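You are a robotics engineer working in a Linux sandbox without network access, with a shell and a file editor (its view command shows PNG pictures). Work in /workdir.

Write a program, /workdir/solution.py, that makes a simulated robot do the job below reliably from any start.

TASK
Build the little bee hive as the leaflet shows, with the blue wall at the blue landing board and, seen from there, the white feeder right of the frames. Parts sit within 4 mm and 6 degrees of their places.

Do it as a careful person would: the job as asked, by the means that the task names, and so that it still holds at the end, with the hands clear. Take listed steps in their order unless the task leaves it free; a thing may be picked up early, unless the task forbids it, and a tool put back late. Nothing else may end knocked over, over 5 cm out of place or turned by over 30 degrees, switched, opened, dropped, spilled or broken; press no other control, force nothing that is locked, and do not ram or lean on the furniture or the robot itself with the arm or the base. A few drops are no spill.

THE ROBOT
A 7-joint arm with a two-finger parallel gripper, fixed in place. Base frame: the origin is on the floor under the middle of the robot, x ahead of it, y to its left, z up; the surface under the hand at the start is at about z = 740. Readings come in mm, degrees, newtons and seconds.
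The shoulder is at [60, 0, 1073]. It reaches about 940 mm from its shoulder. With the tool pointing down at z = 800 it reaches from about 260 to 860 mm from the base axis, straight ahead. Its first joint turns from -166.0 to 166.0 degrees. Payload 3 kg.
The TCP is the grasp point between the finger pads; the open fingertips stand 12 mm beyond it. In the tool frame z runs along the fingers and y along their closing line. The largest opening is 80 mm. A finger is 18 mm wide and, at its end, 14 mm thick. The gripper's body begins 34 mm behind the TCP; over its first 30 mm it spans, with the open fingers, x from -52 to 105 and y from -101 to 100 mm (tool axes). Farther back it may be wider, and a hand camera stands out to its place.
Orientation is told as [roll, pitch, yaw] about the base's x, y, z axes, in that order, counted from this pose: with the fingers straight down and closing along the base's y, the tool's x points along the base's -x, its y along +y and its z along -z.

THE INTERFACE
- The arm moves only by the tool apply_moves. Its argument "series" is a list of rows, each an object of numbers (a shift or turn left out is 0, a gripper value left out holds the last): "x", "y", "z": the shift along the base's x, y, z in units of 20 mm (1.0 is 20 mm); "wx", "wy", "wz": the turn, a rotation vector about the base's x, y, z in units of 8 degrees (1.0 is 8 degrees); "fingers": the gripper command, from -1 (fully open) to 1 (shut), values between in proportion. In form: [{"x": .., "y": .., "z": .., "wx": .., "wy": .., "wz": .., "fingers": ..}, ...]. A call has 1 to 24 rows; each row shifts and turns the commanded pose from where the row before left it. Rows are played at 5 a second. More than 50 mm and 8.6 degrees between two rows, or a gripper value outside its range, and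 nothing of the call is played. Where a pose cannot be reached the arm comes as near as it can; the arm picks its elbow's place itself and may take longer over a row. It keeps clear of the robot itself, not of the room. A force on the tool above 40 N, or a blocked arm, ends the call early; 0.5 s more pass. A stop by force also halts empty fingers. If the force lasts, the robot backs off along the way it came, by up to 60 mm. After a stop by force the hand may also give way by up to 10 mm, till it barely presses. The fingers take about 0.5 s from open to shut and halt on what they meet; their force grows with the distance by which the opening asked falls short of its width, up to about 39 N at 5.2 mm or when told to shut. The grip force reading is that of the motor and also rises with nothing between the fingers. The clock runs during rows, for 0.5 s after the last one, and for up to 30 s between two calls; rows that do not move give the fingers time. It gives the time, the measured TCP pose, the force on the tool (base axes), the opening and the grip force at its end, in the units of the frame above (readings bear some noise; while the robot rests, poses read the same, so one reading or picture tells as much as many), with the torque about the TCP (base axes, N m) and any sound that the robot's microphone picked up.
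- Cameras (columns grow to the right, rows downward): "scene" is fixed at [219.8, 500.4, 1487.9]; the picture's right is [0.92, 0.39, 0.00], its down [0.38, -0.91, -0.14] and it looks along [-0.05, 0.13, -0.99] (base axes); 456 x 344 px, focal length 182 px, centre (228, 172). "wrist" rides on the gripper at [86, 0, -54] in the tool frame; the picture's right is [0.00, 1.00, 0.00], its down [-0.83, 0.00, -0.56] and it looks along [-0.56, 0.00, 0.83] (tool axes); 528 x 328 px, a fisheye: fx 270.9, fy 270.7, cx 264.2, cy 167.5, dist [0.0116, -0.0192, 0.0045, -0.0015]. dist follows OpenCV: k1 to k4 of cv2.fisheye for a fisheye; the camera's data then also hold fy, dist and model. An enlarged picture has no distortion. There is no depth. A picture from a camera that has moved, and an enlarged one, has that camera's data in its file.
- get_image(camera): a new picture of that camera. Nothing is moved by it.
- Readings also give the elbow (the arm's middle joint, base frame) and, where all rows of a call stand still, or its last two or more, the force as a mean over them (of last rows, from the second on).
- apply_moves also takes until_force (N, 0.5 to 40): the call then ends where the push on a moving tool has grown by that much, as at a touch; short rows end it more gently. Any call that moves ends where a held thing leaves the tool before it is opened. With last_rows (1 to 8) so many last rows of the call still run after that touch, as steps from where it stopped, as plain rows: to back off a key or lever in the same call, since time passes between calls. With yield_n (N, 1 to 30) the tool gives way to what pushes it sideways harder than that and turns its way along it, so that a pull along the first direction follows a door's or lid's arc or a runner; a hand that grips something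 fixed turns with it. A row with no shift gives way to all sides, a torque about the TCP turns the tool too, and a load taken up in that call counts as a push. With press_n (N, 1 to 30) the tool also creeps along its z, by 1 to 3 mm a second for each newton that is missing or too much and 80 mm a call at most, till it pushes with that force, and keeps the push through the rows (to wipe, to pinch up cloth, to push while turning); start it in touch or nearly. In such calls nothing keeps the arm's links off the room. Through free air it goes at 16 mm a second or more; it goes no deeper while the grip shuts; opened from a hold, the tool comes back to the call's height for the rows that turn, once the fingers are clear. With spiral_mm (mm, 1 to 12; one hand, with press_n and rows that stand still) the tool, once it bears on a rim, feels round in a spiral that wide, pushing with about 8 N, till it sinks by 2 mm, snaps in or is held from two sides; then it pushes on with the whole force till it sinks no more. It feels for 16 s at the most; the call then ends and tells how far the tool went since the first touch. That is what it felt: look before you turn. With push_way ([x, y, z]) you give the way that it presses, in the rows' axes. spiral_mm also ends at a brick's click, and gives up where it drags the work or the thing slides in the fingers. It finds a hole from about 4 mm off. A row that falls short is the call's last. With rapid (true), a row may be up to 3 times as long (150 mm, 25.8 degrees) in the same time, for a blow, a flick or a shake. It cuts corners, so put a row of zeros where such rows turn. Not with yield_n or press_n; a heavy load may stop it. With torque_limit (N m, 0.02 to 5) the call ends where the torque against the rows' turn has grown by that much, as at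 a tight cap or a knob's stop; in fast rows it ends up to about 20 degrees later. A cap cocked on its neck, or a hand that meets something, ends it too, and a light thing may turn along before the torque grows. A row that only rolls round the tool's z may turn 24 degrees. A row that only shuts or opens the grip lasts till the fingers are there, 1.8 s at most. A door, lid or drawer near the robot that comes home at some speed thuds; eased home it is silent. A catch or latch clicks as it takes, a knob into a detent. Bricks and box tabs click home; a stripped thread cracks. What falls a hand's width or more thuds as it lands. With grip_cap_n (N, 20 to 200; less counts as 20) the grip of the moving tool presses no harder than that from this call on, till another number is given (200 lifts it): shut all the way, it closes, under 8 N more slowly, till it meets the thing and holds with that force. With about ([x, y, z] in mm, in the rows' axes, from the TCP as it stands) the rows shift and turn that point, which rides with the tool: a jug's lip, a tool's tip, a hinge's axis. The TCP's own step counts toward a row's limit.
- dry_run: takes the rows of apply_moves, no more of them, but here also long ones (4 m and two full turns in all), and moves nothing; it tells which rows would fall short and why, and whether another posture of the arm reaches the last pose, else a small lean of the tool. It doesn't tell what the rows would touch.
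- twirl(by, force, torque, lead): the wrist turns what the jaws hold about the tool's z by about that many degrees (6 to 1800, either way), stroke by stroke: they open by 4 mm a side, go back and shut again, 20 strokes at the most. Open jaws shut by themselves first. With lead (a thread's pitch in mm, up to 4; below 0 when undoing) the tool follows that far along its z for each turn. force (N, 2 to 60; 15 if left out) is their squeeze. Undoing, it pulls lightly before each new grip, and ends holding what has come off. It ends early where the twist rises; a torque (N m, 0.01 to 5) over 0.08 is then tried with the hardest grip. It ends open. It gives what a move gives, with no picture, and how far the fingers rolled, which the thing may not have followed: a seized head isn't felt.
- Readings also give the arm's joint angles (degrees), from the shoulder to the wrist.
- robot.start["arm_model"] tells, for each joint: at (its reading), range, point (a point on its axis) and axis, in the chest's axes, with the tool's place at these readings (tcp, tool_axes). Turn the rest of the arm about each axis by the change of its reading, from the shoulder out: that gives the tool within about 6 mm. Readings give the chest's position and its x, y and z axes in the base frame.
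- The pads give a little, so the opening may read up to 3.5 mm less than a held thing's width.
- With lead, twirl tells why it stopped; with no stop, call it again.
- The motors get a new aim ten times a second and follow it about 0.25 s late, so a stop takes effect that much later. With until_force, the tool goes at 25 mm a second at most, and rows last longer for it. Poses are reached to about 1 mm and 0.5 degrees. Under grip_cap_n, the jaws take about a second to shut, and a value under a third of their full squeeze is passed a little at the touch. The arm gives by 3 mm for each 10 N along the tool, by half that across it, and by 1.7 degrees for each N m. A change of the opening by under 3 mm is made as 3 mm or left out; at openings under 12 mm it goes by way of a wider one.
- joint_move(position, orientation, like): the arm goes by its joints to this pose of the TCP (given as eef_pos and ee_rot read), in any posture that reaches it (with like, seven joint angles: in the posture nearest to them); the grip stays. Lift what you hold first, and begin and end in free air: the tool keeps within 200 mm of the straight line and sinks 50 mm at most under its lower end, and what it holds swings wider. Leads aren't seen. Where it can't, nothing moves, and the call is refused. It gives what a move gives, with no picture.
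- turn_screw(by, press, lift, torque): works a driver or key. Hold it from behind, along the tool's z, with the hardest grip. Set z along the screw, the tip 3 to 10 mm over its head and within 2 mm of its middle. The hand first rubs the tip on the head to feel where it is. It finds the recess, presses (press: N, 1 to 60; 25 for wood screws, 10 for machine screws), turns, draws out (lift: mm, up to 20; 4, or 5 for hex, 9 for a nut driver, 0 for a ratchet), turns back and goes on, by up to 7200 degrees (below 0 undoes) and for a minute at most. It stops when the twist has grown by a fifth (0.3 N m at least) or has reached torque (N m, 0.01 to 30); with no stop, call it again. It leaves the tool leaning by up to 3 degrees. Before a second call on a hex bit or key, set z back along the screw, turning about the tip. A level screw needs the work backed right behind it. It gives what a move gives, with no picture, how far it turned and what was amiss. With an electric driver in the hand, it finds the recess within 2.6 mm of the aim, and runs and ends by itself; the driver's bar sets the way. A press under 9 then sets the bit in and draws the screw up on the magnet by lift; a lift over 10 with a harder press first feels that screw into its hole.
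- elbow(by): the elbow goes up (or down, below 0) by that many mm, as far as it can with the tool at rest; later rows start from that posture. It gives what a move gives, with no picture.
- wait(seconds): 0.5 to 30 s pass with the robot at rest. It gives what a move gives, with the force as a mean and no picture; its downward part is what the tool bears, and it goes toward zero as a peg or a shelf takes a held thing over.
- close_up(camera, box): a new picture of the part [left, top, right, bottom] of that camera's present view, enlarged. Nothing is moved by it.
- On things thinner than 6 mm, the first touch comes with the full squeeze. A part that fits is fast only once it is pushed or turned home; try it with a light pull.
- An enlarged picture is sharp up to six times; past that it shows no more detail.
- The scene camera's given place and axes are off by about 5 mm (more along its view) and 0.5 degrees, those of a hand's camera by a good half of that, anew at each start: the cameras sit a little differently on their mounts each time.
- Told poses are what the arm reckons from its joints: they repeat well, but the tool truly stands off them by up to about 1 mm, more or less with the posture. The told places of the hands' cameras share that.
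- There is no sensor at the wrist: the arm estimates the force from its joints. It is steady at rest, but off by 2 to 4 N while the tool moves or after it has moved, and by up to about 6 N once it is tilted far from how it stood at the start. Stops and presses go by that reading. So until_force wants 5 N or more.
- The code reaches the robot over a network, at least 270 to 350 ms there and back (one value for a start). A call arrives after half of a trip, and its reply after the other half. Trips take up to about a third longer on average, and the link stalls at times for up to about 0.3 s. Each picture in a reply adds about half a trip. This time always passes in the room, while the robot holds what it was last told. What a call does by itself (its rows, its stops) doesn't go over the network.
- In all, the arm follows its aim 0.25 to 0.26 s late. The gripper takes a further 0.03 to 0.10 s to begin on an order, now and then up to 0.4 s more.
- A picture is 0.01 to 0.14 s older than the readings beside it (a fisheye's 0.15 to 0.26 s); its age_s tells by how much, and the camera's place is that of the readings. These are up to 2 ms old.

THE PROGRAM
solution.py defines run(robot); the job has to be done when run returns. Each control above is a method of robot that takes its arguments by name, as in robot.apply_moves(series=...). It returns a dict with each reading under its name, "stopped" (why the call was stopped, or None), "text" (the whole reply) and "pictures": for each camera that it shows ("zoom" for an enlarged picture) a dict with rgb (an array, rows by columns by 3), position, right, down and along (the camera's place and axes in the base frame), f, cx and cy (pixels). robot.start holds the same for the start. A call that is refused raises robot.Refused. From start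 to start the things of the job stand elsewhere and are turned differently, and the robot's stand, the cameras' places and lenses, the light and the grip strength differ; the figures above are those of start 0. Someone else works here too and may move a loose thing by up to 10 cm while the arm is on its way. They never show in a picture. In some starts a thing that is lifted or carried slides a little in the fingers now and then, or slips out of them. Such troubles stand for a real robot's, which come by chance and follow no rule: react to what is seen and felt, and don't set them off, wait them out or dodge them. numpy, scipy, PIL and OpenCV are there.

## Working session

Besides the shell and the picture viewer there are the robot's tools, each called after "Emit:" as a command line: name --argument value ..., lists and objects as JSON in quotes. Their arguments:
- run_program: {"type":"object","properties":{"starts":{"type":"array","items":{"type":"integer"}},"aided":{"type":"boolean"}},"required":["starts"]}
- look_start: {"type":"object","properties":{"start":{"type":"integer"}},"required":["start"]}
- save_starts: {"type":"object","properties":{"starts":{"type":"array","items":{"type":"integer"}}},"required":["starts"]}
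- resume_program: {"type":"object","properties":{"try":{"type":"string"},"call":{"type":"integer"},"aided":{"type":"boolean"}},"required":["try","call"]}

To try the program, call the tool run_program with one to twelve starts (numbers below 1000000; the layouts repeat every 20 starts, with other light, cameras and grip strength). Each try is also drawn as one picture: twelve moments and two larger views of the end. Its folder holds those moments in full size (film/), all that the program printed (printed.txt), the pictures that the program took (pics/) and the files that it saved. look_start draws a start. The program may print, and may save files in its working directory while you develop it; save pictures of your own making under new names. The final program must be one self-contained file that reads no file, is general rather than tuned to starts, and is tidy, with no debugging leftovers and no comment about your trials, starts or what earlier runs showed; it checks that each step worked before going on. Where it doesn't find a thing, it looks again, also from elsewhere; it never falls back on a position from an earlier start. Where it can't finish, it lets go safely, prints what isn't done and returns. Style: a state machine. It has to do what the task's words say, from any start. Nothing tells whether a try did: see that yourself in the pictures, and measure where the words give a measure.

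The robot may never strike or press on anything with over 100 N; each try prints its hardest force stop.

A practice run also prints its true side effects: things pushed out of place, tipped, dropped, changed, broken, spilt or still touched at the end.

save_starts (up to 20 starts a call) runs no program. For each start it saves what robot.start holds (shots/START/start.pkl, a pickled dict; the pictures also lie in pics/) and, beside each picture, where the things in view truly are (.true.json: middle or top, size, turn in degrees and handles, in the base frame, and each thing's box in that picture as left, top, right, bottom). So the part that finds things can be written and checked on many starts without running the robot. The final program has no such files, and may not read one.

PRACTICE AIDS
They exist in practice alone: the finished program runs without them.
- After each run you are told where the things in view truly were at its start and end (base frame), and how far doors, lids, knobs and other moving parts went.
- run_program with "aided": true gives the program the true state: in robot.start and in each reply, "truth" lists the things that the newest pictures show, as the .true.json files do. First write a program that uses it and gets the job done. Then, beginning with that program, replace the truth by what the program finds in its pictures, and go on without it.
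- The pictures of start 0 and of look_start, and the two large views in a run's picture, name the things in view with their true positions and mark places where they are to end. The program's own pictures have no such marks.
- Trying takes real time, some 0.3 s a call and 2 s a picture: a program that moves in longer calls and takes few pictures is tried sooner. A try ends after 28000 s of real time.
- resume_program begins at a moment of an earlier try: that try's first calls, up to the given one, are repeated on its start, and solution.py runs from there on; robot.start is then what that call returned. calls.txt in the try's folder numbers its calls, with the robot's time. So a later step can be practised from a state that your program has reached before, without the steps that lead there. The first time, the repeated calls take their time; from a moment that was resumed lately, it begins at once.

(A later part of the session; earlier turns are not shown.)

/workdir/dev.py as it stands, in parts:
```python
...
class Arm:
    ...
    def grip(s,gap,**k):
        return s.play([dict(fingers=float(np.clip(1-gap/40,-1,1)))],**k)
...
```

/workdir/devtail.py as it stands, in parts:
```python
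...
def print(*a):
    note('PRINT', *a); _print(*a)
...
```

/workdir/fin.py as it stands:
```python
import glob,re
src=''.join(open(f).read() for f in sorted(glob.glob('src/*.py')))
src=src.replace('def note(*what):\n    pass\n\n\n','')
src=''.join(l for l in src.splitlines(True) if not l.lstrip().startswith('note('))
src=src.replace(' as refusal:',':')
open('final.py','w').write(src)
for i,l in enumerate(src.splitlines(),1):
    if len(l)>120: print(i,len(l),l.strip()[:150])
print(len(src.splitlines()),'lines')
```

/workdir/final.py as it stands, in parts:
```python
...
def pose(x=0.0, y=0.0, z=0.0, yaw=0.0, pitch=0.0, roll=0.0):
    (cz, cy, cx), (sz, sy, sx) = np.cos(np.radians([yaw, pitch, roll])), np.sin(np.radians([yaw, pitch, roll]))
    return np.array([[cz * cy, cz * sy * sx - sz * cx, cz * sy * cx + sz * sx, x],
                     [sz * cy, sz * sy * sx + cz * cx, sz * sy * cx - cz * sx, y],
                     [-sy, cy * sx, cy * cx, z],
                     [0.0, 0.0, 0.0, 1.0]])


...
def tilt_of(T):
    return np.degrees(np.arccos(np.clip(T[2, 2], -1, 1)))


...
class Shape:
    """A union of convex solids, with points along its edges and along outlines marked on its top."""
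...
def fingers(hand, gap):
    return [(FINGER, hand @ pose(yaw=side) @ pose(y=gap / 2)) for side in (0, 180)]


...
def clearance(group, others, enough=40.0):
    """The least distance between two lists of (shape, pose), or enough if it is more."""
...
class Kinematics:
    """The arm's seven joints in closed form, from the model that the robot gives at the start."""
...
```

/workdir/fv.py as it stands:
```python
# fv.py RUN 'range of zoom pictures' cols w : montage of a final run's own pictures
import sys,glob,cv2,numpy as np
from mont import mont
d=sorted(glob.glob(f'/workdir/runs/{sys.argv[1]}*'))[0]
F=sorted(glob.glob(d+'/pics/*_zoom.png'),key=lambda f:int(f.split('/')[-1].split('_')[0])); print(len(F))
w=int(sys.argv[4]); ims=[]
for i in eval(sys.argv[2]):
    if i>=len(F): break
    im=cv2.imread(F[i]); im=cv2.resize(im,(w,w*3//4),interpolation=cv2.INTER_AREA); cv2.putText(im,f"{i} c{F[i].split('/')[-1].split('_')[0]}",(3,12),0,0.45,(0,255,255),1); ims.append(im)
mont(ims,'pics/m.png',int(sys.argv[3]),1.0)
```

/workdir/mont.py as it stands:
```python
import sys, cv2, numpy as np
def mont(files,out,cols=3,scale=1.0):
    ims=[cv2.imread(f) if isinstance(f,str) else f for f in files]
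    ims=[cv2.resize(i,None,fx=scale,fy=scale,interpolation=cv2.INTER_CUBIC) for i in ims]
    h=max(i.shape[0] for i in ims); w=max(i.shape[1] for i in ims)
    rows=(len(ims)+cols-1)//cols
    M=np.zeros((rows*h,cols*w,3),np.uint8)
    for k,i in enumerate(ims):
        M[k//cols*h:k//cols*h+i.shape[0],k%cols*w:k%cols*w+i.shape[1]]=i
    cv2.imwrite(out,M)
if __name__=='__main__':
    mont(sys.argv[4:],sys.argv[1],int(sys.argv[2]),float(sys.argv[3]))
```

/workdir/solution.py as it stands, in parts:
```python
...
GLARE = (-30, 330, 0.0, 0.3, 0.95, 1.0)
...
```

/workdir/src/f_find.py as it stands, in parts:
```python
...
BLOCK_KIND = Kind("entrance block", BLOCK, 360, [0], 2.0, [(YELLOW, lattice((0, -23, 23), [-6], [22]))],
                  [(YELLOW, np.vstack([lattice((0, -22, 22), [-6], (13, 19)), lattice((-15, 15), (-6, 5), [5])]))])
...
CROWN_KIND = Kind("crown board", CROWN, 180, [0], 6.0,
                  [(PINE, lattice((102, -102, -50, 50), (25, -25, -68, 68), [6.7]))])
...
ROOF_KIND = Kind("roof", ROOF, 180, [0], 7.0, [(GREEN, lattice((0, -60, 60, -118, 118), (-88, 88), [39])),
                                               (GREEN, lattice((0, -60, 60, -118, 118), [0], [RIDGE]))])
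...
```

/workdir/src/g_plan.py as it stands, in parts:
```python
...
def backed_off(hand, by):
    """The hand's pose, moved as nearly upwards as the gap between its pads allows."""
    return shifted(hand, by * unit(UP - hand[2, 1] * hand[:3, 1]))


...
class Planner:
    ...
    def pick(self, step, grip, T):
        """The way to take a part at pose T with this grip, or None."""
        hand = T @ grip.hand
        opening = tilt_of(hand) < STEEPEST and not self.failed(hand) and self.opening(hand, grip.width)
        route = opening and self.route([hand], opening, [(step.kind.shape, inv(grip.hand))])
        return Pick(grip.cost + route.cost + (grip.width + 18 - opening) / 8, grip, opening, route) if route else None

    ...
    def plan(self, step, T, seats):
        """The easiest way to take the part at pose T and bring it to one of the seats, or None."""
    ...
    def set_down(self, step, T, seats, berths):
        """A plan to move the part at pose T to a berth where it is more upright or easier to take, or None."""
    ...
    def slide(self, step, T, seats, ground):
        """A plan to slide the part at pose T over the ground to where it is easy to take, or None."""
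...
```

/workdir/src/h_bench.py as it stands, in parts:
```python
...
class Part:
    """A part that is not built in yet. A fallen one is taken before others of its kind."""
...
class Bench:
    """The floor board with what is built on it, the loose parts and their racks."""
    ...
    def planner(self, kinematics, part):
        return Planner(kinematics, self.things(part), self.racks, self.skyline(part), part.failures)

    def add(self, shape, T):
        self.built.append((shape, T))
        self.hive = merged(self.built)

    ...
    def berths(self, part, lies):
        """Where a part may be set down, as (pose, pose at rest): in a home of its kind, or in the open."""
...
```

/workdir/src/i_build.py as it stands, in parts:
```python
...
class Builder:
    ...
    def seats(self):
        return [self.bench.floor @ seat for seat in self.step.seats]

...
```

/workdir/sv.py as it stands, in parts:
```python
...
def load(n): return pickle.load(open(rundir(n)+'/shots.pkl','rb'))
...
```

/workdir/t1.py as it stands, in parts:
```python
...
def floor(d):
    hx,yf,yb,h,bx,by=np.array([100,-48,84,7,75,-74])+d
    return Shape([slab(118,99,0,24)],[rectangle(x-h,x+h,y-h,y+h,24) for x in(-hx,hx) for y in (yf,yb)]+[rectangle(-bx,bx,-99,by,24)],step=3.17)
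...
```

```bash
cd /workdir && cat t95.out | cut -c1-200; python fin.py && cp final.py solution.py && python -c "import solution" && wc -l solution.py && awk 'length>120' solution.py | wc -l; python -m pyflakes solution.py 2>&1 | head
```

```text
688 times [421.02 452.23]
('031_start115', 9, 'entrance block') (np.float64(2.16), 74, 30) (np.float64(2.62), 74, 27)
2133 lines
2133 solution.py
0
python3.13: No module named pyflakes
```

Emit:
run_program --starts '[238,242,244]'

```text
start 238: the program ran to its end; ended at 1249 s after 693 calls; force stops 0; side effects: none; picture: runs/062_start238/film.png
truly, at the start (base frame, mm): hive floor board middle [330.0, 551.0, 752.0], turned -3.0 degrees; corner post middle [260.0, 693.0, 807.0], turned 0.0 degrees; corner post middle [320.0, 693.0, 807.0], turned 90.0 degrees; corner post middle [380.0, 693.0, 807.0], turned 0.0 degrees; corner post middle [440.0, 693.0, 807.0], turned 90.0 degrees; end wall middle [70.0, 384.0, 798.0], turned 0.0 degrees; end wall middle [70.0, 430.0, 798.0], turned 0.0 degrees; notched wall middle [70.0, 476.0, 798.0], turned 0.0 degrees; entrance wall middle [70.0, 522.0, 798.0], turned 0.0 degrees; comb frame middle [-34.0, 653.0, 796.0], turned 0.0 degrees; comb frame middle [13.0, 653.0, 796.0], turned 0.0 degrees; comb frame middle [60.0, 653.0, 796.0], turned 0.0 degrees; comb frame middle [107.0, 653.0, 796.0], turned 0.0 degrees; syrup feeder middle [154.0, 653.0, 798.0], turned 0.0 degrees; entrance block middle [498.0, 452.0, 752.0], turned 30.0 degrees; crown board middle [676.0, 423.0, 751.0], turned 0.0 degrees
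truly, at the end (base frame, mm): hive floor board middle [330.0, 552.0, 752.0], turned -3.0 degrees; hive roof middle [329.0, 568.0, 903.0], turned -3.0 degrees; leaflet middle [232.0, 881.0, 873.0], turned -11.0 degrees
roof: it sits off centre
The hive is built.

start 242: the program ran to its end; ended at 1177 s after 672 calls; force stops 0; side effects: none; picture: runs/062_start242/film.png
truly, at the start (base frame, mm): hive floor board middle [365.0, 520.0, 752.0], turned -5.0 degrees; corner post middle [260.0, 693.0, 807.0], turned 0.0 degrees; corner post middle [320.0, 693.0, 807.0], turned 90.0 degrees; corner post middle [380.0, 693.0, 807.0], turned 0.0 degrees; corner post middle [440.0, 693.0, 807.0], turned 90.0 degrees; end wall middle [70.0, 384.0, 798.0], turned 0.0 degrees; end wall middle [70.0, 430.0, 798.0], turned 0.0 degrees; notched wall middle [70.0, 476.0, 798.0], turned 0.0 degrees; entrance wall middle [70.0, 522.0, 798.0], turned 0.0 degrees; comb frame middle [-34.0, 653.0, 796.0], turned 0.0 degrees; comb frame middle [13.0, 653.0, 796.0], turned 0.0 degrees; comb frame middle [60.0, 653.0, 796.0], turned 0.0 degrees; comb frame middle [107.0, 653.0, 796.0], turned 0.0 degrees; syrup feeder middle [154.0, 653.0, 798.0], turned 0.0 degrees; entrance block middle [188.0, 421.0, 752.0], turned -65.0 degrees; crown board middle [692.0, 484.0, 751.0], turned -12.0 degrees
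truly, at the end (base frame, mm): hive roof middle [367.0, 534.0, 903.0], turned 175.0 degrees; leaflet middle [239.0, 909.0, 873.0], turned 0.0 degrees
The hive is built.

start 244: the program ran to its end; ended at 1260 s after 757 calls; force stops 0; side effects: none; picture: runs/062_start244/film.png
truly, at the start (base frame, mm): hive floor board middle [438.0, -400.0, 752.0], turned -90.0 degrees; corner post middle [593.0, -310.0, 807.0], turned -90.0 degrees; corner post middle [593.0, -370.0, 807.0], turned 0.0 degrees; corner post middle [593.0, -430.0, 807.0], turned -90.0 degrees; corner post middle [593.0, -490.0, 807.0], turned 0.0 degrees; end wall middle [284.0, -120.0, 798.0], turned -90.0 degrees; end wall middle [330.0, -120.0, 798.0], turned -90.0 degrees; notched wall middle [376.0, -120.0, 798.0], turned -90.0 degrees; entrance wall middle [422.0, -120.0, 798.0], turned -90.0 degrees; comb frame middle [553.0, -16.0, 796.0], turned -90.0 degrees; comb frame middle [553.0, -63.0, 796.0], turned -90.0 degrees; comb frame middle [553.0, -110.0, 796.0], turned -90.0 degrees; comb frame middle [553.0, -157.0, 796.0], turned -90.0 degrees; syrup feeder middle [553.0, -204.0, 798.0], turned -90.0 degrees; entrance block middle [308.0, -242.0, 752.0], turned 82.0 degrees; crown board middle [343.0, -697.0, 751.0], turned -100.0 degrees
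truly, at the end (base frame, mm): hive floor board middle [438.0, -399.0, 752.0], turned -90.0 degrees; corner post middle [387.0, -299.0, 807.0], turned 90.0 degrees; corner post middle [519.0, -499.0, 807.0], turned -90.0 degrees; corner post middle [387.0, -499.0, 807.0], turned 180.0 degrees; end wall middle [453.0, -499.0, 816.0], turned 0.0 degrees; entrance wall middle [387.0, -398.0, 816.0], turned 90.0 degrees; entrance block middle [382.0, -398.0, 776.0], turned -90.0 degrees; hive roof middle [452.0, -399.0, 903.0], turned -90.0 degrees; leaflet middle [807.0, -283.0, 873.0], turned -95.0 degrees
frame: the arm was stopped: stopped in row 4: the held thing left the tool; the commanded pose is now the measured one
frame: the arm was stopped: stopped in row 4: the held thing left the tool; the commanded pose is now the measured one
crown board: the arm was stopped: stopped in row 4: the held thing left the tool; the commanded pose is now the measured one
The hive is built.
```

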